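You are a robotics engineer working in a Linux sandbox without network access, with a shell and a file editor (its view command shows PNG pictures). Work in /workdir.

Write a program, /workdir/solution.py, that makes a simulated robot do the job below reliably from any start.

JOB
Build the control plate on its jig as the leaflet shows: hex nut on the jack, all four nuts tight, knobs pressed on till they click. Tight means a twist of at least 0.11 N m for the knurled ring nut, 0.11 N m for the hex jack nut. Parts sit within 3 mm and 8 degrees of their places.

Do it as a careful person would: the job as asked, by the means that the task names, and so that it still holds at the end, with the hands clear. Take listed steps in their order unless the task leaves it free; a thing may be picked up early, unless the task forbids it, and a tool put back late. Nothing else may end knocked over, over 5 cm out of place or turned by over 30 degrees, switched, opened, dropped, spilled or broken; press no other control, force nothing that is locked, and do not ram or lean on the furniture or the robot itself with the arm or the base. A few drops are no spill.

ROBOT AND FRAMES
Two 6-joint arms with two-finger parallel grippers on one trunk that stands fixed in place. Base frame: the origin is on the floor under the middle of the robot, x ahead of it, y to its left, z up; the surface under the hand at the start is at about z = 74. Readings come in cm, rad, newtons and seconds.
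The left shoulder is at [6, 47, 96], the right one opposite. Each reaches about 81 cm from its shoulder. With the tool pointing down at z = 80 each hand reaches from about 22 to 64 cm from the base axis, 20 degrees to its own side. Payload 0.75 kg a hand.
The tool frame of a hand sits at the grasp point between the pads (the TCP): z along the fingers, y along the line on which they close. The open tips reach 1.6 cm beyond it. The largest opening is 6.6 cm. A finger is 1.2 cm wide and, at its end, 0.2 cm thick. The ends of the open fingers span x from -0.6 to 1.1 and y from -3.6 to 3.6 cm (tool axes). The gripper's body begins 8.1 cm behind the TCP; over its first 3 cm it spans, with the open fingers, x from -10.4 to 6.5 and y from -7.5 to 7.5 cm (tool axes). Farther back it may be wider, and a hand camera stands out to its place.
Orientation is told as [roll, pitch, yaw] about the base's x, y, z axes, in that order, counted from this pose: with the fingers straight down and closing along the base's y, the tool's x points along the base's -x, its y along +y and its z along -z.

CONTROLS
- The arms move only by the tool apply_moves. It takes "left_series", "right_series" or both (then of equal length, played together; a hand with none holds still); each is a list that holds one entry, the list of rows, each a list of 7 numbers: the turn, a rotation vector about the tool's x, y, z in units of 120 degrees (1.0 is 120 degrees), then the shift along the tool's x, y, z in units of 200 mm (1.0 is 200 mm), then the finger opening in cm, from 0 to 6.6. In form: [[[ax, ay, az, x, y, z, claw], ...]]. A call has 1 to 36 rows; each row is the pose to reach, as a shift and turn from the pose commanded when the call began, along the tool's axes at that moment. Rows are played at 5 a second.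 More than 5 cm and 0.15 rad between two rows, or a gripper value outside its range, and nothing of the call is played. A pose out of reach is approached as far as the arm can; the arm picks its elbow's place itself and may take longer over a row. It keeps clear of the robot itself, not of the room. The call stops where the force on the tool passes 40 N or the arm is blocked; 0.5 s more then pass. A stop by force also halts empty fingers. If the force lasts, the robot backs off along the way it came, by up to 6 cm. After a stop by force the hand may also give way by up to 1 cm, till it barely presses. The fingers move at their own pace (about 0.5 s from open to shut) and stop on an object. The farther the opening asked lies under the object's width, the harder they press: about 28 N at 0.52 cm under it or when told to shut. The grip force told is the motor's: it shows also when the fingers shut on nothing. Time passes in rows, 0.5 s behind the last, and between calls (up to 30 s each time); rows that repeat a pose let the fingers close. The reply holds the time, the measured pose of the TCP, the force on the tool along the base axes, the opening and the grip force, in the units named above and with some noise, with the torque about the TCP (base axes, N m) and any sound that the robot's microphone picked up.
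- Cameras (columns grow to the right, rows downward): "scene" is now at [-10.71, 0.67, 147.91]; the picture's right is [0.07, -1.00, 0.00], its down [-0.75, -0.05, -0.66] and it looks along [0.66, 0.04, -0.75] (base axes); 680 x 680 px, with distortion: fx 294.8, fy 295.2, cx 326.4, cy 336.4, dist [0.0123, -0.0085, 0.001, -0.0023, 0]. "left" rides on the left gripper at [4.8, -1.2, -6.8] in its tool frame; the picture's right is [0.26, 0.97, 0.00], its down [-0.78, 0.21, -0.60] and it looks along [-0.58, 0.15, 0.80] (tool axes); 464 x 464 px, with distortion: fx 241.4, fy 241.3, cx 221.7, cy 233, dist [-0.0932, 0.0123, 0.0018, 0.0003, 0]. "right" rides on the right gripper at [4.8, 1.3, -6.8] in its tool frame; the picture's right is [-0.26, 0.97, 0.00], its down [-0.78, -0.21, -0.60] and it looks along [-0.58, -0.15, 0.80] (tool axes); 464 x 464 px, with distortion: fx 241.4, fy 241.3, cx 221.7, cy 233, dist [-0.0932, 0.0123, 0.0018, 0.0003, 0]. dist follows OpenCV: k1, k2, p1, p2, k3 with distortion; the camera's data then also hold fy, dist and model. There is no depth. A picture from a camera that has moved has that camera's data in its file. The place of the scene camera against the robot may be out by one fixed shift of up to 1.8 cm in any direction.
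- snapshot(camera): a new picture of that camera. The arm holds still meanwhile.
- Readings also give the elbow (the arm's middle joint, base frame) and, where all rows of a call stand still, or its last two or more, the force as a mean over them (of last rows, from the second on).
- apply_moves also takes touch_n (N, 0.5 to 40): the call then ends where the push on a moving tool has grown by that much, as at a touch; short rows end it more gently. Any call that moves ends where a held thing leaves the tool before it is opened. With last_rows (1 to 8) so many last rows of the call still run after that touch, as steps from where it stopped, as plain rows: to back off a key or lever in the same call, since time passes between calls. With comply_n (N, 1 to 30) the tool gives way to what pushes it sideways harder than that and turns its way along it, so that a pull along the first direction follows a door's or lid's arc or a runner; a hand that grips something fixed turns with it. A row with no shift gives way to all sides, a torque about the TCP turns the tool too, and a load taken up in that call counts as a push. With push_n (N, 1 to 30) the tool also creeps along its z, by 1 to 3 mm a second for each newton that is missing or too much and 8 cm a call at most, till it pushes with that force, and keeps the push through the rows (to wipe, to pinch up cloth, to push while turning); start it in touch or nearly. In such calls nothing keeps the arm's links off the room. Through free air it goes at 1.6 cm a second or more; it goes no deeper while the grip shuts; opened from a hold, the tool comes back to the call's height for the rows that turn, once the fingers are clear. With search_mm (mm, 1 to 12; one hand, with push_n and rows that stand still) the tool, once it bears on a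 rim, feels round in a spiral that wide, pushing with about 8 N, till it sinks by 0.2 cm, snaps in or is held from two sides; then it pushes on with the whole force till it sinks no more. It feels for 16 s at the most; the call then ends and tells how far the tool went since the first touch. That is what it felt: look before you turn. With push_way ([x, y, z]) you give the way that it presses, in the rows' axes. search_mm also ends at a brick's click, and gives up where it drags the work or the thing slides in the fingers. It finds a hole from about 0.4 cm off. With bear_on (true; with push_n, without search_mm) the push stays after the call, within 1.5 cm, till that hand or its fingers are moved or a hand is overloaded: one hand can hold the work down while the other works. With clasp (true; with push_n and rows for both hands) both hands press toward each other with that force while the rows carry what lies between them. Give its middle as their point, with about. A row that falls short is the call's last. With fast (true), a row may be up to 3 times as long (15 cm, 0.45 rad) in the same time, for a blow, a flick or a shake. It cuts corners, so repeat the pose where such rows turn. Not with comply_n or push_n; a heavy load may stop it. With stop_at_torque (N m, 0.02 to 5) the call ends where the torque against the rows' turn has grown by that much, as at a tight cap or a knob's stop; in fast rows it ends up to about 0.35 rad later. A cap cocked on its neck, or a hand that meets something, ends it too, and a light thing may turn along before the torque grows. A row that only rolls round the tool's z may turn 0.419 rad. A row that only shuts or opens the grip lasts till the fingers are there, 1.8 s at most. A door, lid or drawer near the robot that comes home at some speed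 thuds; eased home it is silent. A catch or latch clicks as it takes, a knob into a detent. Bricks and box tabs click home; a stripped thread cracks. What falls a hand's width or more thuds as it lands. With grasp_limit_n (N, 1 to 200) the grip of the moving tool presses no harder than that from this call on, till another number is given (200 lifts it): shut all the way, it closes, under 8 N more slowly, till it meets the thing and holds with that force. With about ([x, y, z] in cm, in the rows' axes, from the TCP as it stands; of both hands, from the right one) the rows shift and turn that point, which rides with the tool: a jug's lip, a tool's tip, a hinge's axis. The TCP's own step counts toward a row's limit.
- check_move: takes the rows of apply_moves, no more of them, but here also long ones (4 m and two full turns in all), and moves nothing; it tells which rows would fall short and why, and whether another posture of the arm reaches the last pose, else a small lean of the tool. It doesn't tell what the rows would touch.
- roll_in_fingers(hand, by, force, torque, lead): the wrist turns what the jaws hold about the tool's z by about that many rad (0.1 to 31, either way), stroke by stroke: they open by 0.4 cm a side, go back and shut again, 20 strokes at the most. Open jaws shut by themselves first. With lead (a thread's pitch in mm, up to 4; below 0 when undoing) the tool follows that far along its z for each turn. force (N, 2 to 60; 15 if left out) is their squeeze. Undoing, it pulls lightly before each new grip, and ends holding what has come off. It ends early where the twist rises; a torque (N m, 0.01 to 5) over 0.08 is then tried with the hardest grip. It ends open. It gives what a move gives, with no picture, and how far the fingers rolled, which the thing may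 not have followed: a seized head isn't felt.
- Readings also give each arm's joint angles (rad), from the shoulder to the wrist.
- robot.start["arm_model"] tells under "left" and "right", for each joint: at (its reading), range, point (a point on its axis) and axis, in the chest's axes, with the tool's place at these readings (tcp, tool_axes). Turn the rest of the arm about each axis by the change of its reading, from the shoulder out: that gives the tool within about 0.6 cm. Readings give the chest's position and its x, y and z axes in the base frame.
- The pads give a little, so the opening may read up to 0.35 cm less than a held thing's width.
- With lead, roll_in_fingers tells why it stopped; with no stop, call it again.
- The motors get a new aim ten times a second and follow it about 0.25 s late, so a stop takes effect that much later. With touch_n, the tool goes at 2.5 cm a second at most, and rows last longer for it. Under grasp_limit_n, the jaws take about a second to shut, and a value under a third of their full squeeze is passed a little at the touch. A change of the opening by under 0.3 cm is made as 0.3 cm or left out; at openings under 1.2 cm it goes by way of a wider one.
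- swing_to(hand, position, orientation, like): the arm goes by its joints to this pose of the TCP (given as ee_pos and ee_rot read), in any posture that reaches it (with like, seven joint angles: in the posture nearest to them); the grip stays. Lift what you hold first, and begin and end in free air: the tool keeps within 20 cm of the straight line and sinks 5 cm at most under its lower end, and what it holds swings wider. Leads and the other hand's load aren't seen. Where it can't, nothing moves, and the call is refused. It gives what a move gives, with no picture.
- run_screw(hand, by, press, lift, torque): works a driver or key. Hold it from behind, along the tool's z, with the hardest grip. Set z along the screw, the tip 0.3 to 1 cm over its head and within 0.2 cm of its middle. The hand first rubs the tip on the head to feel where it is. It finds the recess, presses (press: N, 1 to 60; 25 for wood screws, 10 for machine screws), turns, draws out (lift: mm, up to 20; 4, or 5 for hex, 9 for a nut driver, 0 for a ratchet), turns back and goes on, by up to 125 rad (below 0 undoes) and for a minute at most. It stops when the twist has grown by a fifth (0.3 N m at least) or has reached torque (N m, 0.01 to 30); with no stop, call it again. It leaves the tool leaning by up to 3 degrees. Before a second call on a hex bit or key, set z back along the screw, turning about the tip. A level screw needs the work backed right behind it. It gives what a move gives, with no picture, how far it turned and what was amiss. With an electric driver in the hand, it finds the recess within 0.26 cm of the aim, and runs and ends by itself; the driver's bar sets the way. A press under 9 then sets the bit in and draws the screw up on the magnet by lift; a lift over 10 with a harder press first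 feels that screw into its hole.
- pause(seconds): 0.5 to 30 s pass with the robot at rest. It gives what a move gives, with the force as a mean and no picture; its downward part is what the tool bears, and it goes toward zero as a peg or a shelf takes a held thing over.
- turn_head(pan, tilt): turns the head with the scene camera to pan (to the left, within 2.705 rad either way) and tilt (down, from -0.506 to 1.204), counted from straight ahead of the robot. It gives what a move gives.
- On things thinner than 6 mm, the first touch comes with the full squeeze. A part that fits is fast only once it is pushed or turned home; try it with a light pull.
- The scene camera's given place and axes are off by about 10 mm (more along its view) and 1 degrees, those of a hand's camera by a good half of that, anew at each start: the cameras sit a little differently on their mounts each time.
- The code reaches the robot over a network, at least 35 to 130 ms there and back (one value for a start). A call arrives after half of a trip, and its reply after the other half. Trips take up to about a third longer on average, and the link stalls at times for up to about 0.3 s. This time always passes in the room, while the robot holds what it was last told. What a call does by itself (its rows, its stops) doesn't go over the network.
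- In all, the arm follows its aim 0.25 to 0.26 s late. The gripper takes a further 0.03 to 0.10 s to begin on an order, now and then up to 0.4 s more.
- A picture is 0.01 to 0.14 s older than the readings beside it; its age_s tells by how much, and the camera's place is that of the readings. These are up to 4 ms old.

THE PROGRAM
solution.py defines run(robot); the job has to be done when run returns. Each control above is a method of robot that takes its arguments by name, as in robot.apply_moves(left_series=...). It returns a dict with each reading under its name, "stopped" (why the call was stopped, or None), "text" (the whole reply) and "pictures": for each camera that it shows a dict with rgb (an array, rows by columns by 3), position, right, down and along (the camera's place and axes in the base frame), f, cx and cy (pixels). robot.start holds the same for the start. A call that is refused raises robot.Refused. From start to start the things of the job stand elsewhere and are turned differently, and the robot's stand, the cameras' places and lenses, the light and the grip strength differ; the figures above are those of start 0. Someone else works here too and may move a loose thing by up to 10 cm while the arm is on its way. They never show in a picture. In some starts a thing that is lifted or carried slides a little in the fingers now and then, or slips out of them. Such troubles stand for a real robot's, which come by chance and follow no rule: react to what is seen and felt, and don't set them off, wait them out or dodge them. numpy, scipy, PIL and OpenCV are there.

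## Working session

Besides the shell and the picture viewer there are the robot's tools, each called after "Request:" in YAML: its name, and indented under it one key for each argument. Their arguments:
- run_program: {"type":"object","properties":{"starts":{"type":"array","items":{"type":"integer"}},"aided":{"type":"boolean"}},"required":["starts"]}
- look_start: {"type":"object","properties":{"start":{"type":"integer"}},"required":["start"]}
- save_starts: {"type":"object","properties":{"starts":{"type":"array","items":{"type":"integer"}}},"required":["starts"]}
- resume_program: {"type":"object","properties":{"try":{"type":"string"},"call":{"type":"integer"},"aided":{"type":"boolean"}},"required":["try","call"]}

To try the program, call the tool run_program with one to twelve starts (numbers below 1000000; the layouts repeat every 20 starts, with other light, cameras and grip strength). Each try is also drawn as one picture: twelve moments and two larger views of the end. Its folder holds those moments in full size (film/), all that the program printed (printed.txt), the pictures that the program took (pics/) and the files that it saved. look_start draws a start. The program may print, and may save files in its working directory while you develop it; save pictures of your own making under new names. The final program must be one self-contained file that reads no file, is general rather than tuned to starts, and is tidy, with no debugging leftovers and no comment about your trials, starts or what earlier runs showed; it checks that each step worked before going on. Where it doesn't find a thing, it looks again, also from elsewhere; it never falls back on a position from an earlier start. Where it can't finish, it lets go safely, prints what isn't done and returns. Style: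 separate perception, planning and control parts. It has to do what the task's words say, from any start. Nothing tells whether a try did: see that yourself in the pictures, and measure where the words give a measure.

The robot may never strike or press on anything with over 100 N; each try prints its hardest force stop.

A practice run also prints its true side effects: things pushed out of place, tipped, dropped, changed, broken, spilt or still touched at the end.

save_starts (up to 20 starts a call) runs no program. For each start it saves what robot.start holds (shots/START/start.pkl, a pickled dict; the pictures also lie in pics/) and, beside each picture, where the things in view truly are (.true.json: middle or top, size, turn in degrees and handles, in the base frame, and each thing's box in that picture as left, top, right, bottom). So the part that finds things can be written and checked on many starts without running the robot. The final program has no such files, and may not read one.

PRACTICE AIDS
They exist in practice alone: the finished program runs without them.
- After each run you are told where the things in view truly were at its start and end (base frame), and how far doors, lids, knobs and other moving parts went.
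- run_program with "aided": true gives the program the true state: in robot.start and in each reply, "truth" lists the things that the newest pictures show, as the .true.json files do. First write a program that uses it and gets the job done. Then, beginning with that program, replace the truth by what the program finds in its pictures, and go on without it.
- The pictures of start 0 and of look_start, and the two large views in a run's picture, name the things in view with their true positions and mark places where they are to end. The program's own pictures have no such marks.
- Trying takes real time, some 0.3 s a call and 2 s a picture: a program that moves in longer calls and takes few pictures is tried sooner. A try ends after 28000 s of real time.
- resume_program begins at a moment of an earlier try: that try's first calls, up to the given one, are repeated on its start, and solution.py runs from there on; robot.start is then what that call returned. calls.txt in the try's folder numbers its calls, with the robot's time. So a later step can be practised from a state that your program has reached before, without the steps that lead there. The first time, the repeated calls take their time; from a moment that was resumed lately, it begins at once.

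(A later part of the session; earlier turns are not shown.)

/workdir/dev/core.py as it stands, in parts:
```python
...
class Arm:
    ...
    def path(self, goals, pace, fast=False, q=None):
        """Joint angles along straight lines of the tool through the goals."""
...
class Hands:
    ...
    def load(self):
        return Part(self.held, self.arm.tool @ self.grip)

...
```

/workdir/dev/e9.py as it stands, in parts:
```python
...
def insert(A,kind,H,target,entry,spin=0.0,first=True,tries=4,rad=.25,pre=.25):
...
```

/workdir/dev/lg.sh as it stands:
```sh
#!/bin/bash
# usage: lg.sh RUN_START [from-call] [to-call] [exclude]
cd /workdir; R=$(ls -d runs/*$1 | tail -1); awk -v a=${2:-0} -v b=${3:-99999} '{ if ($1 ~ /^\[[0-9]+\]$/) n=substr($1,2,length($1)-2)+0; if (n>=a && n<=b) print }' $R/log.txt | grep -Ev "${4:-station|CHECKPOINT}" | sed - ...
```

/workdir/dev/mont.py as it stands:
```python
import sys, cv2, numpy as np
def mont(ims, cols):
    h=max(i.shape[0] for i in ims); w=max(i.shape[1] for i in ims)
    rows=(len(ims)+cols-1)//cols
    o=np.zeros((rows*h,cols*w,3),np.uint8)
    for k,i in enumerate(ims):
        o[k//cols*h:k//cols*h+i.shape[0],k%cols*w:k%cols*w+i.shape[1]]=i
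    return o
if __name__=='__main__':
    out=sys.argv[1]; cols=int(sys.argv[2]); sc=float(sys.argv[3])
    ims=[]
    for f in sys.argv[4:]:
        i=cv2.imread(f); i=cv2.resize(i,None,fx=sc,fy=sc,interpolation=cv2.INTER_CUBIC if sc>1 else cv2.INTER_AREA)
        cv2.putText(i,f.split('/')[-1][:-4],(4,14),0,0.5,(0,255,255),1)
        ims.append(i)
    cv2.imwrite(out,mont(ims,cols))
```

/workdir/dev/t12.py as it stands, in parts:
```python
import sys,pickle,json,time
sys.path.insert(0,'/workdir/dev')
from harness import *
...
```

View /tmp/m.png

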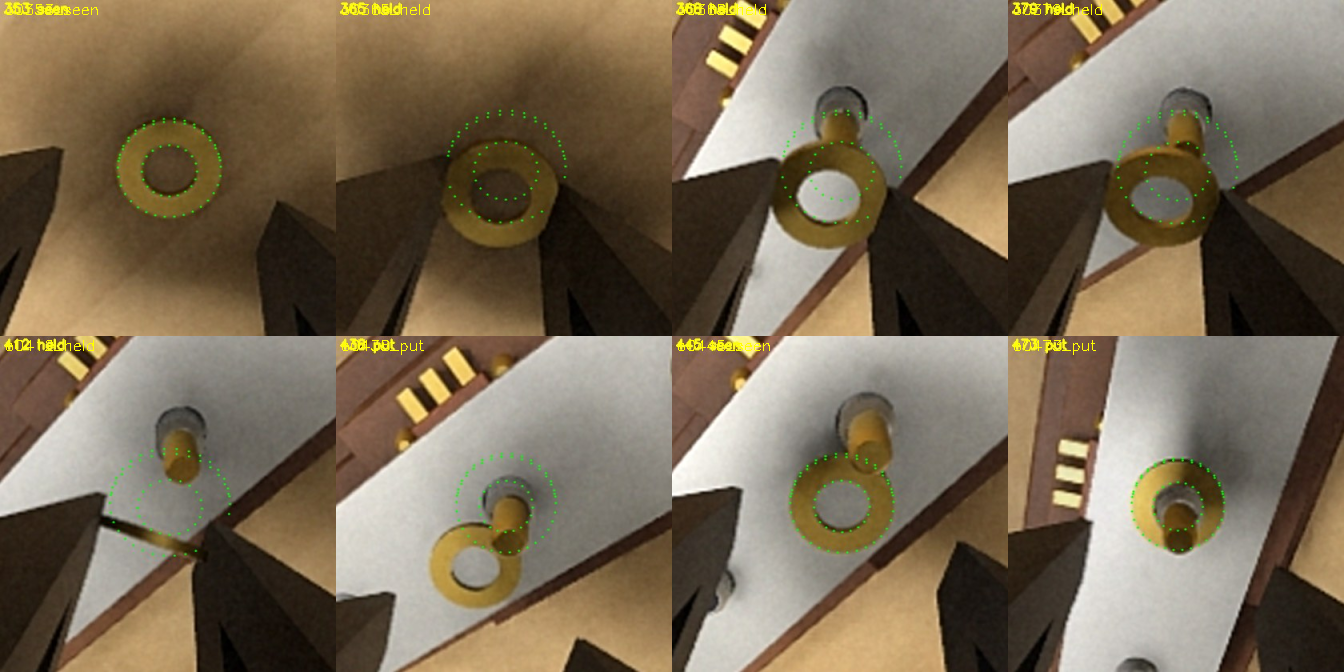

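```bash
cd /workdir; W=190 dev/lg.sh 031_start100 566 1270 'station|glide|CHECK|regrip|TEXT|held|seen'; tail -30 runs/031_start100/printed.txt | cut -c1-300
```

```text
[566] put ring nut 0.802 [0.005 6.28 3.849] [-0.013 -0.014 0. ]
[577] stroke False 0.130 5.200 5.204 False [-0.3 -0.12 0.06] [0.038 6.265 3.87 ] [-0.3 1.3 5.9] 1.580 -0.007
[579] nut 5.207 0.689 [0.008 6.278 3.86 ] 0.760 0.003
[587] stroke False 0.130 5.200 5.197 False [-0.1 -0.05 0.06] [0.001 6.256 3.817] [-2. 1.5 3.3] 1.580 -0.009
[589] nut 10.406 0.729 [0.008 6.258 3.814] 0.757 0.005
[598] stroke False 0.130 5.200 5.192 False [-0.16 -0.18 -0.03] [0.198 6.25 3.794] [-2.3 1.8 3.5] 1.580 -0.007
[600] nut 15.601 0.589 [0.024 6.267 3.718] 0.777 0.003
[608] stroke False 0.130 5.200 5.189 False [0.12 0.14 0.06] [0.243 6.238 3.74 ] [2.3 -0.8 4.4] 1.560 -0.008
[610] nut 20.787 0.584 [0.035 6.235 3.657] 0.636 0.003
[620] stroke False 0.130 5.200 5.192 False [0.13 0.12 0.05] [0.31 6.203 3.764] [-0.5 -0.2 7.5] 1.560 -0.004
[622] nut 25.979 0.575 [0.044 6.265 3.605] 0.602 0.002
[631] stroke True 0.130 5.200 5.205 False [-0.15 -0.16 0. ] [0.09 6.235 3.68 ] [-5.8 6.2 3.3] 1.560 -0.001
[633] nut 31.183 0.585 [0.026 6.274 3.59 ] 0.620 0.004
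[642] stroke True 0.130 5.200 5.208 False [-0.12 -0.2 0. ] [0.11 6.256 3.59 ] [-1.9 1.5 3.3] 1.560 -0.004
[644] nut 36.392 0.688 [0.033 6.263 3.45 ] 0.438 -0.002
[653] stroke True 0.130 5.200 5.198 False [-0.05 -0.1 0.01] [0.885 6.136 3.581] [5.7 -2.1 3.6] 1.210 -0.005
[655] nut 41.590 0.645 [0.05 6.265 3.432] 0.164 -0.000
[662] stroke True 0.130 5.200 0.191 True [-0.01 0.12 -0.01] [0.005 6.108 3.507] [0.2 -0.1 0.3] 1.560 0.000
[664] nut 41.773 0.646 [0.01 6.22 3.463] 0.239 -0.000
[668] stroke True 0.190 5.200 2.346 True [-0.08 -0.08 -0.01] [-1.391 6.721 3.499] [-2.6 0.7 4.6] 0.000 0.000
[670] nut 44.117 0.654 [0.001 6.278 3.399] 0.242 0.002
[686] stroke True 0.190 5.200 5.201 False [-0.15 -0.21 0.13] [0.172 6.223 3.387] [0.2 0.1 3.5] 1.560 -0.010
[688] nut 49.324 0.690 [-0.008 6.26 3.411] 0.043 -0.002
[697] stroke True 0.130 5.200 1.071 True [0.02 0.08 -0.09] [0.084 6.381 3.421] [1.9 0.4 0.1] 1.580 0.000
[699] nut 50.386 0.745 [-0.017 6.233 3.44 ] 0.355 0.004
[700] STEP 10 ring nut
[700] plan ring nut 1.567 right [6.218 -21.497 1.601] 0.006 False False [-10. -9.5 0. ]
[706] found [6.218 -21.497 0. ] [('ring nut', [1.8, -21.5, 1.6], 0, 0, 0.8, 1.22), ('hex nut', [10.6, -21.5, 1.6], -1, 0, 0.73, 1.1), ('ring nut', [6.2, -21.5, 1.6], 0, 0, 0.79, 1.11)]
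[706] plan ring nut 1.567 right [6.21 -21.494 1.601] 0.005 False False [-10. -9.5 0. ]
[717] grip [-0.039 0.01 0.062] 1.610 23.200 [6.349 -21.467 1.502]
[730] put ring nut 0.828 [-9.99 -9.466 0.009] [0. -0. 0.001]
[730] plan ring nut 0.023 left [-9.99 -9.466 0.009] 0.004 True True [0. 2.1 3.65]
[734] found [-9.99 -9.466 0. ] [('knob', [-9.7, -4.2, -0.0], -2, 0, 0.66, 1.3), ('ring nut', [-10.0, -9.5, 0.0], 0, 0, 0.82, 1.2)]
[734] plan ring nut 0.032 left [-9.993 -9.479 0.001] 0.009 True True [0. 2.1 3.65]
[746] grip [-0.076 0.077 0.016] 1.610 23.100 [-9.673 -9.336 -0.019]
[759] gate 4.980 [0.031 0.02 5.09 ] 5.055 [-0.115 0.123 4.833] [-2.7 2.1 2. ]
[765] home 3.650 [-0.04 0.04 3.894] [-3.5 6.5 2.1]
[767] home 3.650 [0.077 -0.024 3.851] [2.2 -0.6 9.7]
[769] home 3.650 [0.068 -0.044 3.831] [-1.9 1.3 12. ]
[773] put ring nut 0.793 [0.024 2.08 3.913] [-0.049 -0.017 -0.001]
[784] stroke False 0.130 5.200 5.188 False [0.07 0.1 0.12] [0.213 1.993 3.942] [3.7 -3.1 9.7] 1.580 -0.012
[786] nut 5.190 0.717 [0.041 2.039 3.861] 0.489 0.001
[795] stroke False 0.130 5.200 5.198 False [-0.06 0.04 0.06] [0.232 1.973 3.873] [-0.9 1.7 4.1] 1.580 -0.005
[797] nut 10.392 0.679 [0.043 2.036 3.799] 0.946 0.002
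[805] stroke False 0.130 5.200 5.195 False [-0.17 -0.09 0.09] [0.255 1.982 3.851] [0.1 0.5 4.1] 1.560 -0.010
[807] nut 15.591 0.678 [0.047 2.05 3.757] 0.858 0.002
[815] stroke False 0.130 5.200 5.192 False [0. 0.11 0.09] [0.27 1.961 3.774] [0. 0.8 6.2] 1.560 -0.010
[817] nut 20.788 0.630 [0.059 2.043 3.691] 0.686 0.000
[826] stroke False 0.130 5.200 5.199 False [0.01 0.08 0.09] [0.132 2.005 3.766] [-3.6 4.3 4.1] 1.560 -0.008
[828] nut 25.989 0.604 [0.048 2.054 3.635] 0.174 -0.002
[836] stroke True 0.130 5.200 5.199 False [-0.16 -0.16 0.04] [0.205 1.958 3.713] [-4.5 6.9 3.4] 1.560 -0.005
[838] nut 31.186 0.663 [0.048 2.03 3.552] 0.178 -0.001
[847] stroke True 0.130 5.200 5.193 False [-0.19 -0.17 0.06] [0.195 1.975 3.647] [-4.7 6. 4.5] 1.560 -0.011
[849] nut 36.382 0.726 [0.051 2.045 3.477] 0.403 0.000
[857] stroke True 0.130 5.200 5.207 False [-0.18 -0.18 0.04] [0.203 1.944 3.625] [-4.4 6.8 3. ] 1.560 -0.002
[859] nut 41.589 0.734 [0.05 2.053 3.438] 0.160 0.001
[869] stroke True 0.130 5.200 5.208 False [-0.09 -0.09 0.05] [0.072 2.04 3.503] [-2.9 1.9 3.9] 1.560 -0.006
[871] nut 46.799 0.747 [0.055 2.038 3.373] 0.320 0.001
[878] stroke True 0.130 5.200 3.863 True [-0.04 0.06 -0.06] [0.045 2.143 3.436] [1.2 -1.8 0.3] 1.560 0.000
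[880] nut 50.658 0.818 [0.031 2.072 3.264] 0.152 0.005
[887] stroke True 0.190 5.200 5.182 False [0.13 0.12 0.08] [0.202 1.999 3.921] [-2.8 1.6 6.2] 0.480 -0.014
[889] nut 55.842 0.814 [0.043 2.038 3.311] 0.166 0.003
[901] stroke True 0.130 5.200 0.271 True [-0.07 -0.02 -0.05] [0.011 1.988 3.49 ] [-0.3 0.5 1.2] 1.560 0.000
[903] nut 56.107 0.788 [0.026 2.029 3.316] 0.155 0.005
[904] STEP 11 ring nut
[904] plan ring nut 0.771 right [1.799 -21.501 1.601] 16.008 False True [0. -2.1 3.65]
[910] found [1.799 -21.501 0. ] [('ring nut', [1.8, -21.5, 1.6], 0, 0, 0.73, 1.08)]
[910] plan ring nut 0.772 right [1.805 -21.491 1.601] 16.005 False True [0. -2.1 3.65]
[917] grip [-0.099 0.008 -0.004] 1.560 23.100 [2.056 -21.292 1.682]
[924] gate 4.980 [0.033 -0.03 5.047] 4.927 [-0.214 -0.249 4.32 ] [0.3 0.5 0.1]
[926] home 3.650 [-0.18 -0.102 4.119] [1.8 2.1 0.9]
[928] home 3.650 [-0.129 -0.166 3.959] [-3.1 -4.9 1.5]
[930] home 3.650 [-0.009 0.034 3.877] [3.3 4.4 7.2]
[932] home 3.650 [-0.061 0.017 3.877] [0.4 0.1 5.7]
[934] home 3.650 [0.051 0.095 3.824] [6.4 8.8 11.3]
[938] put ring nut 0.812 [-0.018 -2.097 3.967] [-0.003 -0.001 -0. ]
[950] stroke False 0.130 5.200 5.204 False [0.09 0.09 0.06] [0.051 -2.156 4.006] [0.9 -1. 5.2] 1.580 -0.002
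[952] nut 5.205 0.738 [-0.008 -2.126 3.876] 0.307 0.004
[961] stroke False 0.130 5.200 5.198 False [-0.17 -0.09 0.08] [0.147 -2.216 3.963] [-1. 2.6 2.8] 1.560 -0.007
[963] nut 10.405 0.700 [0.023 -2.166 3.79 ] 0.621 0.004
[972] stroke False 0.130 5.200 5.193 False [-0.14 -0.1 0.05] [0.17 -2.249 3.884] [-1. 3.8 3.9] 1.560 -0.010
[974] nut 15.603 0.653 [0.011 -2.153 3.743] 0.881 0.001
[984] stroke False 0.130 5.200 5.198 False [-0.13 0.01 0.09] [0.131 -2.229 3.694] [-5.1 6.4 4.9] 1.560 -0.003
[986] nut 20.800 0.640 [0.011 -2.133 3.689] 0.630 0.000
[996] stroke False 0.130 5.200 5.191 False [-0.05 0.04 0.09] [0.106 -2.207 3.577] [-3.2 6.5 4.2] 1.560 -0.010
[998] nut 25.998 0.606 [0.008 -2.135 3.621] 0.417 -0.001
[1006] stroke True 0.130 5.200 5.196 False [-0.1 -0.06 0.04] [0.098 -2.224 3.512] [1.8 1.3 5. ] 1.580 -0.004
[1008] nut 31.197 0.659 [0.007 -2.153 3.572] 0.592 0.001
[1017] stroke True 0.130 5.200 5.193 False [-0.19 -0.09 0.05] [0.106 -2.22 3.442] [0.5 1.5 5.6] 1.580 -0.008
[1019] nut 36.390 0.653 [0.031 -2.163 3.491] 0.083 0.001
[1029] stroke True 0.130 5.200 4.789 True [0.09 0.11 -0.12] [-0.559 -2.163 3.454] [1.6 -2.4 0.5] 1.560 0.000
[1031] nut 41.169 0.682 [0.014 -2.126 3.441] 0.537 0.003
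[1042] TROUBLE the fingers missed the ring nut
[1054] stroke True 0.130 5.200 0.315 True [-0.15 -0.03 -0.04] [-0.043 -2.172 3.517] [-0.3 -0.8 0.7] 1.560 0.000
[1056] nut 0.315 0.773 [-0.03 -2.144 3.407] 0.359 0.002
[1067] stroke True 0.190 5.200 0.916 True [-0.05 0. -0.01] [0.203 -1.787 3.683] [1. -1. -1.2] 1.540 0.000
[1069] nut 1.230 0.751 [-0.07 -2.14 3.435] 0.477 0.003
[1070] STEP 12 hex nut
[1070] plan hex nut 0.201 right [10.648 -21.493 1.6 ] 9.003 False True [0. -6.3 3.65]
[1076] found [10.648 -21.493 0. ] [('hex nut', [10.7, -21.5, 1.6], 0, 0, 0.75, 1.24)]
[1076] plan hex nut 0.201 right [10.665 -21.488 1.6 ] 9.005 False True [0. -6.3 3.65]
[1084] grip [0.014 -0.003 -0.05 ] 1.410 23.100 [10.737 -21.273 1.671]
[1092] gate 3.880 [0.018 0. 3.996] 3.953 [0.088 0.163 3.882] [5.8 5.2 11.2]
[1094] home 3.651 [0.083 0.227 3.73 ] [7.2 6.9 10.3]
[1096] home 3.651 [0.046 0.21 3.641] [4. 2.6 9.3]
[1100] put hex nut 0.674 [0.049 -6.273 3.863] [-0.019 -0.02 -0.025]
[1113] stroke False 0.130 4.707 4.703 False [0.08 -0.03 0.01] [0.163 -6.345 3.979] [1.5 -2.9 8.3] 1.430 -0.005
[1115] nut 4.707 0.872 [0.078 -6.322 3.902] 0.161 0.017
[1125] stroke False 0.130 5.238 5.239 False [-0.19 -0.18 0.05] [0.231 -6.404 3.629] [-9.1 12.2 1.9] 1.430 -0.005
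[1127] nut 9.947 0.832 [0.109 -6.342 3.848] 0.392 0.015
[1135] stroke False 0.130 5.245 5.249 False [-0.25 -0.07 0.05] [0.16 -6.284 3.575] [-5.2 7. 5.9] 1.430 -0.012
[1137] nut 15.196 0.828 [0.11 -6.291 3.836] 0.932 0.011
[1147] stroke False 0.130 5.250 5.248 False [-0.11 -0.11 -0.02] [0.143 -6.298 3.519] [-0.9 0.2 2.4] 1.430 -0.002
[1149] nut 20.445 0.851 [0.085 -6.276 3.783] 0.847 0.017
[1157] stroke False 0.130 5.234 5.235 False [-0.12 -0.21 0.03] [0.048 -6.253 3.45 ] [1.3 -4. 6.5] 1.430 -0.002
[1159] nut 25.680 0.838 [0.079 -6.29 3.679] 0.820 0.008
[1169] stroke True 0.130 5.239 5.238 False [0.26 0.07 0.03] [0.268 -6.362 3.525] [4.5 -7.1 10.9] 1.410 -0.006
[1171] nut 30.914 0.837 [0.08 -6.303 3.615] 0.525 -0.001
[1178] stroke True 0.130 5.251 3.234 True [0.05 0.1 0.05] [-0.035 -5.885 3.407] [1.7 -2.4 3.5] 1.500 0.000
[1180] nut 34.145 0.765 [0.013 -6.254 3.549] 0.293 0.136
[1184] TROUBLE the fingers missed the hex nut
[1195] stroke True 0.130 5.167 1.266 True [0.04 0.02 0.07] [0.039 -6.324 3.581] [3. -2.9 0.7] 1.470 0.000
[1197] nut 1.262 0.587 [-0.029 -6.324 3.481] 0.619 0.070
[1209] stroke True 0.190 4.966 2.279 True [-0.05 -0.04 -0.04] [-0.692 -5.478 3.694] [1.7 -2.4 5.4] 0.000 0.000
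[1211] nut 3.540 0.550 [-0.027 -6.32 3.522] 0.592 0.147
[1220] stroke True 0.190 4.817 1.023 True [-0.09 -0.11 0. ] [0.389 -6.225 3.478] [3.2 -1.4 -0.5] 1.470 0.000
[1222] nut 4.564 0.535 [-0.045 -6.361 3.511] 0.391 0.108
[1223] STEP 13 knob
[1223] plan knob 0.000 left [-5.313 13.977 -0. ] 0.002 False True [0. 6.3 4.2]
[1227] found [-5.313 13.977 0. ] [('knob', [-12.1, 10.6, 0.0], 0, 0, 0.65, 1.12), ('knob', [-5.3, 14.0, -0.0], -3, 0, 0.67, 1.26)]
[1227] plan knob 0.000 left [-5.332 14.019 -0.001] 0.009 False True [0. 6.3 4.2]
[1235] grip [0.058 -0.078 0.13 ] 1.870 22.900 [-5.399 14.089 0.198]
[1248] gate 4.980 [0.025 0.099 5.086] 4.961 [-0.09 0.052 4.621] [-2.4 2.8 2.5]
[1249] home 4.200 [-0.058 0.013 4.401] [-1.1 1.9 3.1]
[1250] home 4.200 [-0.003 -0.008 4.24 ] [0.4 -0.7 2.6]
[1254] put knob 0.658 [-0.01 6.268 4.006] [-0.026 0.005 0.006]
[1260] press [-0.069 6.408 5.85 ] [2.8 -2.5 7.2] None False
[1261] press [-0.103 6.43 5.841] [-1.9 3.6 8.8] None False
[1262] press [-0.109 6.417 5.8 ] [2.1 -1.6 14.8] None False
[1263] press [-0.122 6.43 5.791] [1.9 -2.6 16.3] None False
[1264] press [-0.129 6.435 5.78 ] [-0.1 -1. 16.8] None False
[1265] press [-0.154 6.444 5.688] [5.5 -3.6 20. ] None True
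[1269] knob 0.601 [-0.024 6.306 3.952]
[1269] STEP 14 knob
[1269] plan knob 0.000 left [-12.102 10.567 0. ] 0.004 False True [0. 2.1 4.2]
```

View /workdir/runs/031_start100/film.png

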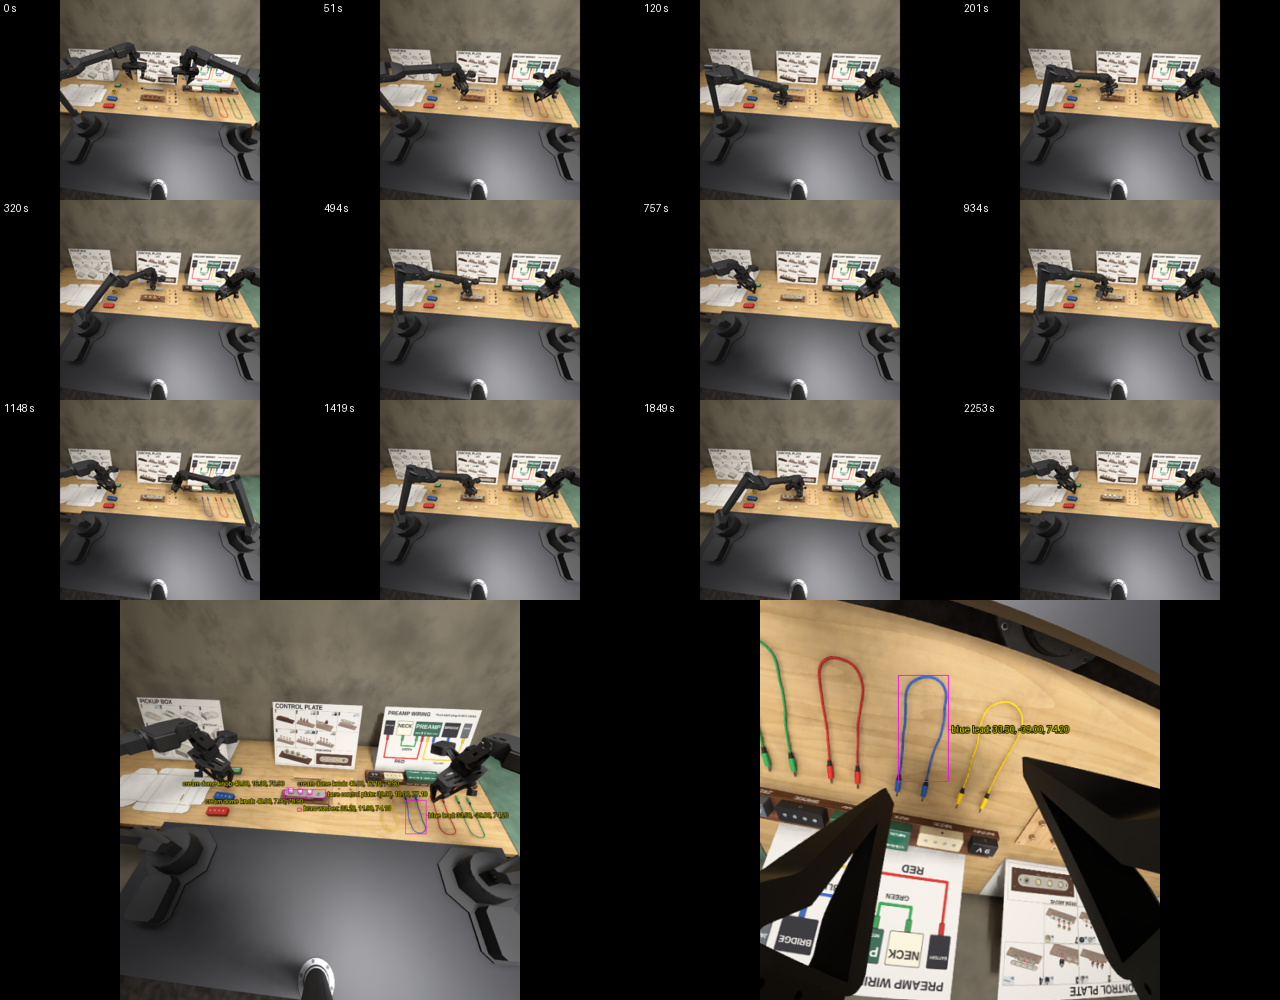

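```bash
cd /workdir/runs/031_start100; ls pics | head -5; ls pics | wc -l; cat > /workdir/dev/vw.py <<'E'
import sys,pickle,glob,cv2,numpy as np
sys.path.insert(0,'/workdir/dev')
from mont import mont
# usage: vw.py run cols scale calls...
R=sorted(glob.glob(f'/workdir/runs/*{sys.argv[1]}'))[-1]; ims=[]
fs=sorted(glob.glob(R+'/v[0-9]*.pkl')); ns=[int(f.split('/')[-1][1:5]) for f in fs]
for c in sys.argv[4:]:
    f=fs[int(np.argmin([abs(n-int(c)) for n in ns]))]; d=pickle.load(open(f,'rb'))
    i=cv2.imdecode(d['png'],1)[...,::-1].copy(); s=float(sys.argv[3]); i=cv2.resize(i,None,fx=s,fy=s,interpolation=cv2.INTER_AREA if s<1 else cv2.INTER_CUBIC)
    cv2.putText(i,f.split('/')[-1][1:-4],(4,14),0,.5,(0,255,255),1); ims.append(i)
cv2.imwrite('/tmp/m.png',mont(ims,int(sys.argv[2])))
E
python /workdir/dev/vw.py 031_start100 4 0.72 316 368 412 438 473 522 566 700
```

```text
000_left.json
000_left.png
000_right.json
000_right.png
000_scene.json
384
```

View /tmp/m.png

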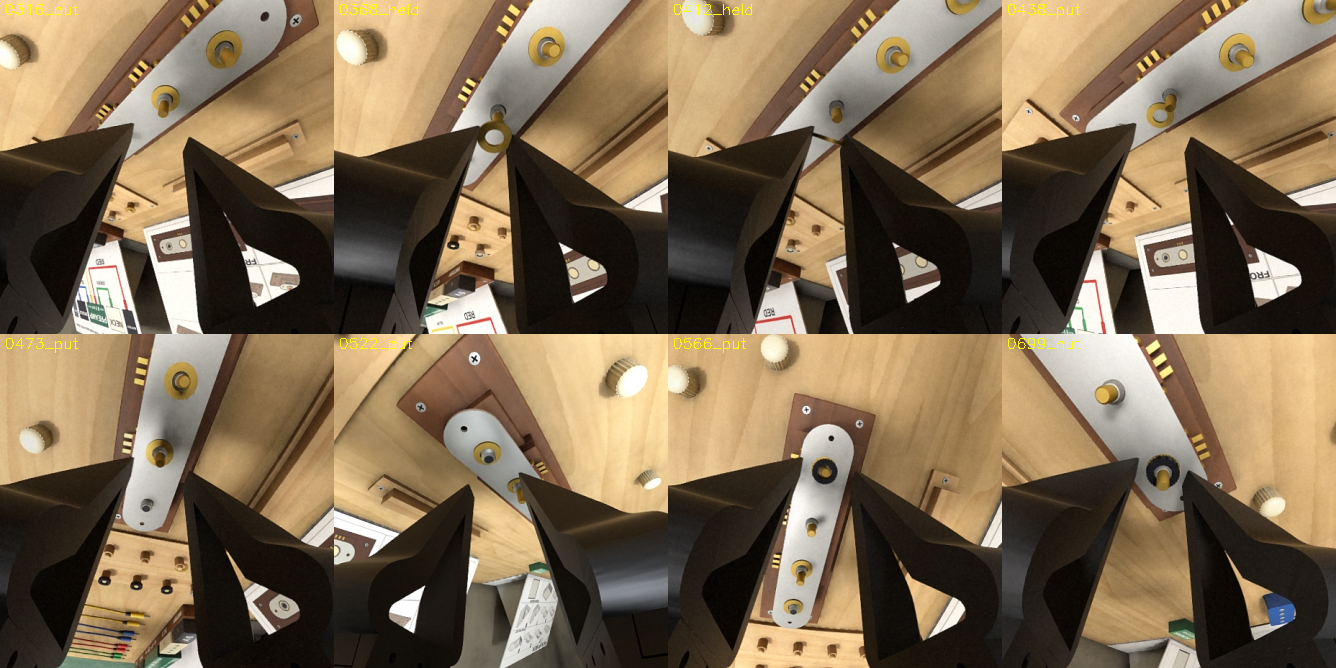

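```bash
cd /workdir; python dev/vw.py 031_start100 4 0.72 473 493 501 510 526 539 543 566; sed -n '470,545p' runs/031_start100/calls.txt | cut -c1-110 | awk 'NR%3==0'
```

```text
472 753.4 s apply_moves
475 758.1 s swing_to
478 766.3 s apply_moves
481 768.8 s apply_moves
484 772.4 s apply_moves
487 775.2 s apply_moves
490 777.2 s snapshot
493 783.5 s snapshot
496 786.9 s apply_moves
499 796.1 s snapshot
502 799.8 s apply_moves
505 802.9 s apply_moves
508 812.7 s apply_moves
511 816.4 s apply_moves
514 819.7 s apply_moves
517 823.0 s apply_moves
520 830.4 s apply_moves
523 837.0 s apply_moves
526 842.3 s snapshot
529 847.6 s snapshot
532 851.1 s apply_moves
535 855.2 s apply_moves
538 858.3 s apply_moves
541 865.6 s apply_moves
544 869.8 s apply_moves
```

View /tmp/m.png

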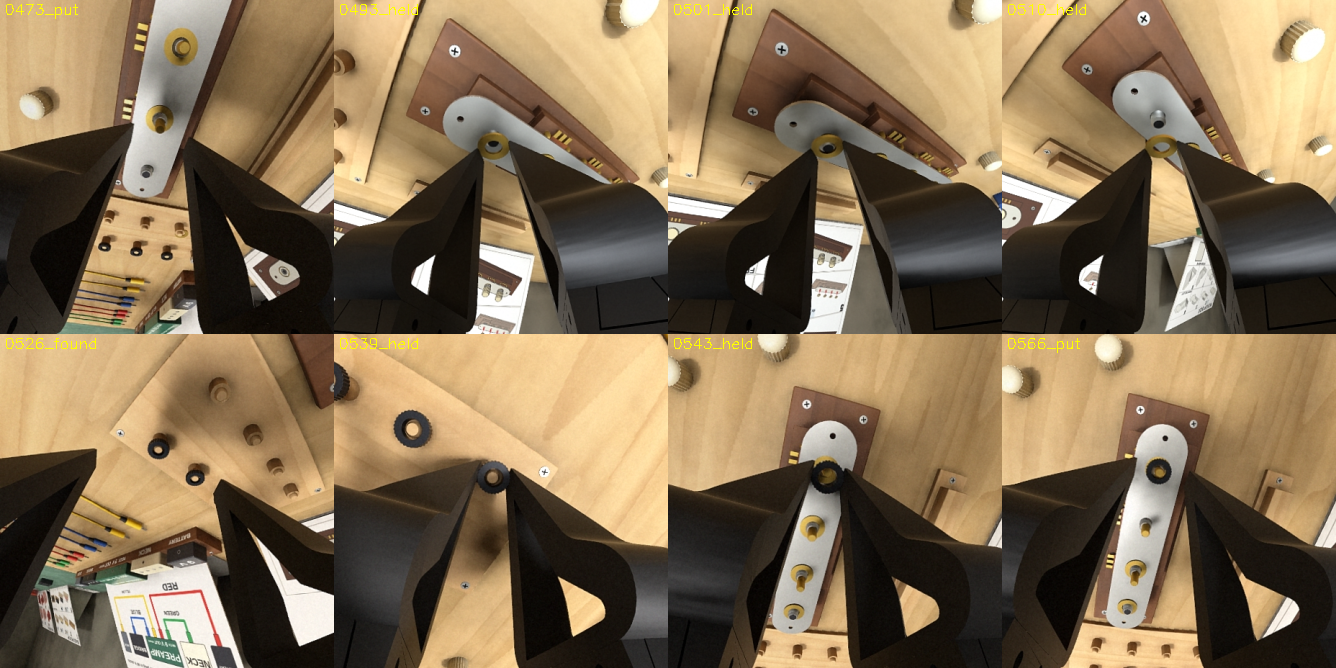

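```bash
cd /workdir; for s in 101 102 118; do echo == $s; W=150 dev/lg.sh 031_start$s 0 9999 'station|glide|CHECK|regrip|TEXT|held|seen|found|gate|home|stroke|press|plan|grip|jig' | head -70; done
```

```text
== 101
[58] STEP 0 pot
[85] put pot 0.724 [0.029 6.221 1.775] [-0.027 -0.017 -0.003]
[85] STEP 1 pot
[112] put pot 0.565 [-14.943 0.575 0.026] [0. -0. -0.017]
[144] put pot 0.683 [-0.034 2.066 1.815] [0.004 -0. -0. ]
[144] STEP 2 pot
[168] put pot 0.247 [-10.084 5.446 0.008] [0. 0. -0.061]
[203] put pot 0.673 [0.006 -2.115 1.867] [-0.009 0.004 -0.018]
[203] STEP 3 jack
[226] put jack 0.753 [-15.095 0.587 0.032] [-0. 0. -0.007]
[253] put jack 0.600 [0.033 -6.257 0.784] [0.011 -0.015 -0.031]
[253] STEP 4 plate
[281] put plate 0.805 [-0.004 0.028 3.103] [-0.004 -0.009 -0.003]
[281] STEP 5 washer
[326] put washer 0.689 [-0.063 6.257 3.28 ] [0.035 -0.037 0. ]
[326] STEP 6 washer
[360] put washer 0.739 [-0.062 2.215 3.268] [-0.039 -0.017 0. ]
[360] STEP 7 washer
[396] put washer 0.759 [-0.033 -2.148 3.306] [0.028 -0.012 0.001]
[396] STEP 8 washer
[427] put washer 0.791 [-0.001 -6.37 3.298] [0.031 -0.009 -0.001]
[427] STEP 9 ring nut
[460] put ring nut 0.672 [0.029 6.36 3.86 ] [0.003 -0.011 -0.002]
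[475] nut 4.442 0.786 [0.003 6.346 3.893] 0.539 -0.002
[492] nut 8.879 0.727 [0.028 6.331 3.853] 0.883 -0.000
[509] nut 13.347 0.767 [0.046 6.315 3.817] 0.775 0.000
[524] nut 17.787 0.722 [0.017 6.3 3.751] 0.687 0.002
[539] nut 22.212 0.750 [0.033 6.298 3.677] 0.628 0.000
[556] nut 26.620 0.681 [0.009 6.301 3.648] 0.764 0.003
[571] nut 31.008 0.697 [-0.002 6.302 3.568] 0.832 0.003
[573] TROUBLE out of reach
[590] nut 4.454 0.734 [-0.019 6.296 3.504] 0.745 0.003
[603] nut 8.883 0.694 [-0.013 6.289 3.474] 0.798 -0.002
[610] nut 9.291 0.670 [-0.029 6.267 3.396] 0.084 -0.000
[636] nut 13.710 0.612 [0.101 6.249 3.467] 1.088 -0.001
[643] nut 13.881 0.586 [0.047 6.301 3.547] 1.817 -0.002
[644] STEP 10 ring nut
[678] put ring nut 0.698 [0.064 2.139 3.803] [0.017 -0.015 -0. ]
[690] nut 5.184 0.667 [0.028 2.116 3.801] 0.635 -0.002
[702] nut 10.370 0.610 [0.037 2.124 3.663] 0.208 -0.003
[712] nut 15.558 0.636 [0.002 2.098 3.682] 0.320 -0.003
[724] nut 20.750 0.620 [-0.009 2.097 3.582] 0.228 -0.002
[735] nut 25.949 0.606 [0.013 2.082 3.509] 0.233 0.004
[747] TROUBLE the fingers missed the ring nut
[761] TROUBLE the fingers missed the ring nut
[780] nut 5.191 0.600 [-0.016 2.079 3.458] 0.258 0.002
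[790] nut 10.376 0.579 [0.004 2.074 3.369] 0.239 0.003
[801] nut 11.953 0.702 [0.041 2.099 3.389] 0.346 -0.003
[814] nut 13.123 0.621 [-0.036 2.079 3.431] 0.636 -0.002
[815] STEP 11 ring nut
[847] put ring nut 0.663 [0.041 -2.079 3.835] [-0.003 -0.011 0.001]
[858] nut 5.201 0.659 [0.023 -2.083 3.789] 0.271 -0.002
[868] nut 10.398 0.686 [0.032 -2.115 3.743] 0.483 -0.004
[880] nut 15.592 0.637 [-0.004 -2.12 3.693] 0.554 -0.004
[890] nut 20.788 0.653 [0.013 -2.14 3.578] 0.223 -0.002
[903] nut 25.981 0.648 [0.014 -2.109 3.471] 0.220 0.000
[916] nut 31.176 0.595 [0.005 -2.123 3.449] 0.322 0.002
[926] nut 36.368 0.660 [0.012 -2.109 3.362] 0.228 -0.001
[938] nut 37.352 0.689 [0.045 -2.086 3.378] 0.527 0.002
[946] nut 42.525 0.616 [0.024 -2.089 3.363] 0.168 -0.001
[960] nut 44.034 0.647 [0.027 -2.069 3.377] 0.523 0.004
[975] nut 46.848 0.705 [0.03 -2.093 3.387] 0.255 0.001
[988] nut 51.853 0.726 [-0.032 -2.09 3.411] 0.423 -0.006
[1002] nut 56.621 0.707 [-0.046 -2.093 3.401] 0.330 0.006
[1014] nut 57.638 0.687 [-0.025 -2.066 3.377] 0.549 0.002
[1015] STEP 12 hex nut
[1042] put hex nut 0.578 [-0.001 -6.292 3.964] [-0.009 0.017 0.014]
[1042] TROUBLE the hex nut does not sit right
[1431] FAILED Traceback (most recent call last):
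 File "/workdir/dev/main.py", line 39, in run
== 102
[59] STEP 0 pot
[93] put pot 0.600 [0.021 6.284 1.806] [0.002 0.011 0.001]
[93] STEP 1 pot
[117] put pot 0.703 [-0.022 2.089 1.805] [0.019 0. -0.037]
[117] STEP 2 pot
[149] put pot 0.589 [-14.963 5.447 0.045] [0. 0. -0.023]
[175] put pot 0.732 [-0.023 -2.058 1.828] [-0.002 -0.007 0.013]
[175] STEP 3 jack
[187] TROUBLE the fingers missed the jack
[210] put jack 0.675 [-10.121 5.446 -0.002] [-0. -0. 0.005]
[225] TROUBLE the fingers did not get down round the jack
[256] put jack 0.621 [0.055 -6.274 0.838] [0.011 -0.022 -0.016]
[256] STEP 4 plate
[289] put plate 0.890 [-0.044 0.051 3.156] [0.001 0.001 -0.007]
[289] STEP 5 washer
[318] put washer 0.645 [0.014 6.234 3.212] [0.008 -0.017 0. ]
[318] STEP 6 washer
[331] TROUBLE the arm was stopped
[351] TROUBLE the arm was stopped
[371] TROUBLE the arm was stopped
[416] put washer 0.748 [-0.045 2.057 3.302] [0.028 -0.034 0.001]
[416] STEP 7 washer
[454] put washer 0.678 [-0.033 -2.139 3.319] [0.011 -0.023 0. ]
[454] STEP 8 washer
[479] put washer 0.783 [-0.025 -6.315 3.296] [0.004 -0.01 0.001]
[479] STEP 9 ring nut
[518] put ring nut 0.700 [-0. 6.362 3.873] [-0.013 0.007 -0.001]
[541] nut 5.042 0.695 [-0.01 6.327 3.86 ] 0.598 0.000
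[559] nut 10.143 0.652 [0.158 6.306 3.942] 1.742 0.006
[576] nut 15.217 0.677 [0.134 6.286 3.865] 2.099 0.001
[594] nut 20.472 0.189 [0.077 6.266 3.901] 0.229 -0.001
[606] nut 24.032 0.325 [0.019 6.242 3.959] 0.194 0.002
[620] nut 27.725 0.290 [-0.017 6.228 3.988] 0.110 0.005
[632] nut 31.489 0.365 [-0.009 6.232 3.938] 0.241 0.003
[646] nut 35.324 0.394 [-0.014 6.226 3.939] 0.280 0.003
[658] nut 39.263 0.360 [-0.024 6.222 3.878] 0.207 0.004
[670] nut 43.315 0.346 [0.032 6.227 3.818] 0.855 0.003
[683] nut 47.486 0.337 [-0.001 6.216 3.785] 0.565 0.002
[698] nut 51.706 0.342 [-0.036 6.2 3.756] 0.421 0.003
[713] nut 56.058 0.260 [0.012 6.203 3.71 ] 0.386 0.003
[727] nut 60.491 0.255 [0.01 6.208 3.697] 0.210 0.002
[735] TROUBLE the fingers missed the ring nut
[746] nut 0.297 0.716 [0.005 6.254 3.411] 0.291 0.002
[756] nut 1.985 0.148 [-0.15 6.222 3.286] 0.058 0.005
[769] TROUBLE the fingers missed the ring nut
[783] TROUBLE the fingers missed the ring nut
[797] TROUBLE the fingers missed the ring nut
[816] TROUBLE the fingers missed the ring nut
[845] TROUBLE the fingers missed the ring nut
[853] TROUBLE the fingers missed the ring nut
[856] FAILED Traceback (most recent call last):
 File "/workdir/dev/main.py", line 39, in run
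 job.build(); note('DONE'); extra(job)
 ~~~~~~~~~^^
 File "/workdir/dev/core.py", line 1871, in build
 self.work(STEPS[self.done])
 ~~~~~~~~~^^^^^^^^^^^^^^^^^^
 File "/workdir/dev/core.py", line 1866, in work
 raise Trouble(f"the {step.kind.name} could not be fitted")
core.Trouble: the ring nut could not be fitted

== 118
[59] STEP 0 pot
[74] TROUBLE the fingers did not get down round the pot
[123] put pot 0.664 [-14.938 5.571 0.029] [-0. -0. 0.038]
[154] put pot 0.735 [-0.014 6.278 1.777] [-0.011 -0.002 -0.015]
[154] STEP 1 pot
[186] put pot 0.713 [-0.027 2.138 1.767] [0.01 0.003 -0. ]
[186] STEP 2 pot
[207] put pot 0.557 [-14.804 0.57 0.012] [0. 0.001 -0.072]
[233] put pot 0.755 [0.009 -2.052 1.785] [-0.002 0.005 -0.002]
[233] STEP 3 jack
[258] put jack 0.742 [-9.962 5.485 0.016] [0. -0.001 0.02 ]
[286] put jack 0.696 [0.053 -6.283 0.804] [0.008 -0.024 -0.013]
[286] STEP 4 plate
[320] put plate 0.934 [-0.02 -0.01 3.041] [-0.002 0.018 -0.007]
[320] STEP 5 washer
[349] put washer 0.869 [-0.119 6.302 3.298] [0.002 -0.005 -0.001]
[349] STEP 6 washer
[383] put washer 0.772 [-0.012 2.082 3.385] [0.027 -0.012 -0.001]
[383] STEP 7 washer
[413] put washer 0.784 [-0.041 -2.205 3.371] [0.023 -0.008 -0. ]
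[413] STEP 8 washer
[441] put washer 0.786 [0.028 -6.268 3.385] [0.023 -0.009 0. ]
[441] STEP 9 ring nut
[506] put ring nut 0.416 [0.044 6.298 3.878] [-0.004 0.028 0.003]
[524] nut 4.887 0.714 [0.218 6.296 3.872] 1.101 0.004
[542] nut 9.599 0.756 [0.04 6.344 3.863] 0.601 0.005
[557] nut 14.447 0.797 [0.025 6.308 3.827] 0.931 -0.001
[571] nut 19.327 0.653 [0.169 6.308 3.803] 0.444 0.007
[590] nut 24.046 0.759 [0.016 6.312 3.76 ] 0.829 0.000
[605] nut 28.892 0.804 [0.004 6.342 3.678] 0.307 -0.001
[620] nut 33.744 0.831 [0.026 6.312 3.691] 0.670 0.001
[637] nut 38.629 0.786 [0.03 6.302 3.647] 0.401 -0.001
[654] nut 43.470 0.215 [0.048 6.311 3.708] 0.463 0.001
[671] nut 48.334 0.279 [0.14 6.331 3.617] 0.226 -0.000
[692] nut 53.205 0.629 [0.102 6.301 3.663] 1.312 0.003
[709] nut 58.091 0.165 [0.094 6.307 3.677] 0.033 0.000
[723] nut 60.948 0.470 [0.129 6.227 3.849] 0.845 -0.001
[735] nut 62.742 0.140 [0.131 6.205 3.923] 0.231 -0.002
[742] TROUBLE the fingers missed the ring nut
[750] TROUBLE the fingers missed the ring nut
[758] TROUBLE the fingers missed the ring nut
[767] TROUBLE the fingers missed the ring nut
[789] TROUBLE the fingers missed the ring nut
[796] TROUBLE the fingers missed the ring nut
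[808] TROUBLE the fingers missed the ring nut
[811] FAILED Traceback (most recent call last):
 File "/workdir/dev/main.py", line 39, in run
 job.build(); note('DONE'); extra(job)
 ~~~~~~~~~^^
 File "/workdir/dev/core.py", line 1871, in build
 self.work(STEPS[self.done])
 ~~~~~~~~~^^^^^^^^^^^^^^^^^^
 File "/workdir/dev/core.py", line 1866, in work
 raise Trouble(f"the {step.kind.name} could not be fitted")
core.Trouble: the ring nut could not be fitted
```

```bash
cd /workdir; python dev/vw.py 031_start101 4 0.72 396 427 445 460 524 643 678 847; cp /tmp/m.png /tmp/m1.png; python dev/vw.py 031_start102 4 0.72 518 541 559 576 594 606 746 756; cp /tmp/m.png /tmp/m2.png; W=200 dev/lg.sh 031_start102 518 600 'station|CHECK'; grep -h "found" runs/031_start101/log.txt | tail -22 | cut -c1-170 | head -8
```

```text
[518] put ring nut 0.700 [-0. 6.362 3.873] [-0.013 0.007 -0.001]
[523] glide 1 [0.054 -0.034 0.046]
[524] regrip [0.054 -0.034 0.046] 1.550 [0.144 6.363 4.075]
[526] stroke False 0.130 1.429 1.676 False [-0.04 -0.14 0.04] [0.026 6.081 4.026] [-7.7 5.9 3.1] 1.550 -0.009
[528] glide 0 [-0.061 -0.015 0.433]
[529] regrip [-0.061 -0.015 0.433] 1.550 [0.272 6.351 3.713]
[531] stroke False 0.130 1.429 1.666 False [-0.09 -0.24 0.11] [0.019 6.006 3.639] [-14.3 11.3 1.9] 1.550 -0.011
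[536] glide 3 [-0.031 0.066 0.337]
[537] regrip [-0.031 0.066 0.337] 1.550 [0.304 6.243 3.771]
[539] stroke False 0.130 1.429 1.704 False [-0.11 -0.17 0.02] [0.017 6.001 3.773] [-14.5 11.8 3.7] 1.550 -0.007
[541] nut 5.042 0.695 [-0.01 6.327 3.86 ] 0.598 0.000
[542] glide 0 [-0.122 -0.026 0.466]
[543] regrip [-0.122 -0.026 0.466] 1.550 [0.342 6.303 3.663]
[545] stroke False 0.130 1.429 1.701 False [-0.04 -0.23 0.08] [0.03 5.871 3.599] [-13.2 10.4 2.8] 1.550 -0.006
[548] glide 1 [0.116 -0.01 0.088]
[549] regrip [0.116 -0.01 0.088] 1.550 [0.121 6.313 3.992]
[551] stroke False 0.130 1.429 1.689 False [-0.14 -0.18 0.08] [0.005 6.145 4.016] [-14.4 11.2 2.1] 1.550 -0.005
[554] glide 1 [-0.048 0.045 0.341]
[555] TEXT left None ["left joints allow a turn about the tool's z of: [3.84, -2.094]", 'heard: thud, thud']
[555] regrip [-0.048 0.045 0.341] 1.590 [0.486 6.144 4.157]
[557] stroke False 0.130 1.429 1.708 False [-0.13 -0.28 0.08] [0.036 5.741 3.954] [-13.4 11. 0.9] 1.550 -0.001
[559] nut 10.143 0.652 [0.158 6.306 3.942] 1.742 0.006
[561] glide 1 [-0.039 0.054 0.447]
[562] regrip [-0.039 0.054 0.447] 1.550 [0.427 6.236 3.751]
[564] stroke False 0.130 1.407 1.681 False [-0.08 -0.15 0.08] [0.053 5.89 3.86 ] [-14.5 9.6 3.4] 1.550 -0.005
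[566] glide 0 [0.05 0.055 0.453]
[567] regrip [0.05 0.055 0.453] 1.590 [0.337 6.255 3.744]
[569] stroke False 0.130 1.407 1.689 False [-0.1 -0.13 0.1 ] [0.035 6.013 3.862] [-13.4 10.8 2.9] 1.590 -0.009
[571] glide 0 [-0.023 0.089 0.46 ]
[572] regrip [-0.023 0.089 0.46 ] 1.550 [0.398 6.223 3.745]
[574] stroke False 0.130 1.407 1.698 False [-0.11 -0.17 0.11] [0.055 5.929 3.875] [-12.7 8.9 3.4] 1.550 -0.003
[576] nut 15.217 0.677 [0.134 6.286 3.865] 2.099 0.001
[577] glide 0 [0.046 0.093 0.342]
[578] regrip [0.046 0.093 0.342] 1.550 [0.323 6.176 3.767]
[580] stroke False 0.130 1.429 1.740 False [-0.05 -0.11 0.08] [0.028 5.954 3.944] [-13.5 11.7 4.2] 1.550 -0.010
[582] glide 0 [0.007 0.104 0.344]
[583] regrip [0.007 0.104 0.344] 1.590 [0.348 6.159 3.771]
[585] stroke False 0.130 1.429 1.745 False [-0.14 -0.22 0.08] [-0.005 5.981 3.743] [-12.5 9.3 2.4] 1.550 -0.008
[589] glide 2 [-0.016 0.075 0.455]
[590] regrip [-0.016 0.075 0.455] 1.590 [0.382 6.179 3.643]
[592] stroke False 0.130 1.429 1.762 False [-0.1 -0.15 0.08] [0.02 5.971 3.671] [-11.9 7.4 1.6] 1.590 -0.007
[594] nut 20.472 0.189 [0.077 6.266 3.901] 0.229 -0.001
[595] glide 0 [0.084 0.065 0.473]
[596] regrip [0.084 0.065 0.473] 1.550 [0.245 6.201 3.691]
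[598] stroke False 0.130 1.429 1.764 False [-0.05 -0.16 0.07] [0. 6.084 3.647] [-14.2 11. 2.2] 1.550 -0.015
[1377] found [ 9. 24.  0.] []
[1379] found [12.  8.  0.] []
[1381] found [-9.  6.  0.] []
[1385] found [ -9. -10.   0.] [('washer', [-5.2, -6.0, -0.0], 0, 0, 0.56, 0.99)]
[1387] found [10. -8.  0.] []
[1389] found [  0. -18.   0.] [('washer', [-5.3, -5.9, -0.0], 0, 0, 0.57, 0.87)]
[1391] found [  8. -18.   0.] []
[1395] found [-9. 22.  0.] []
```

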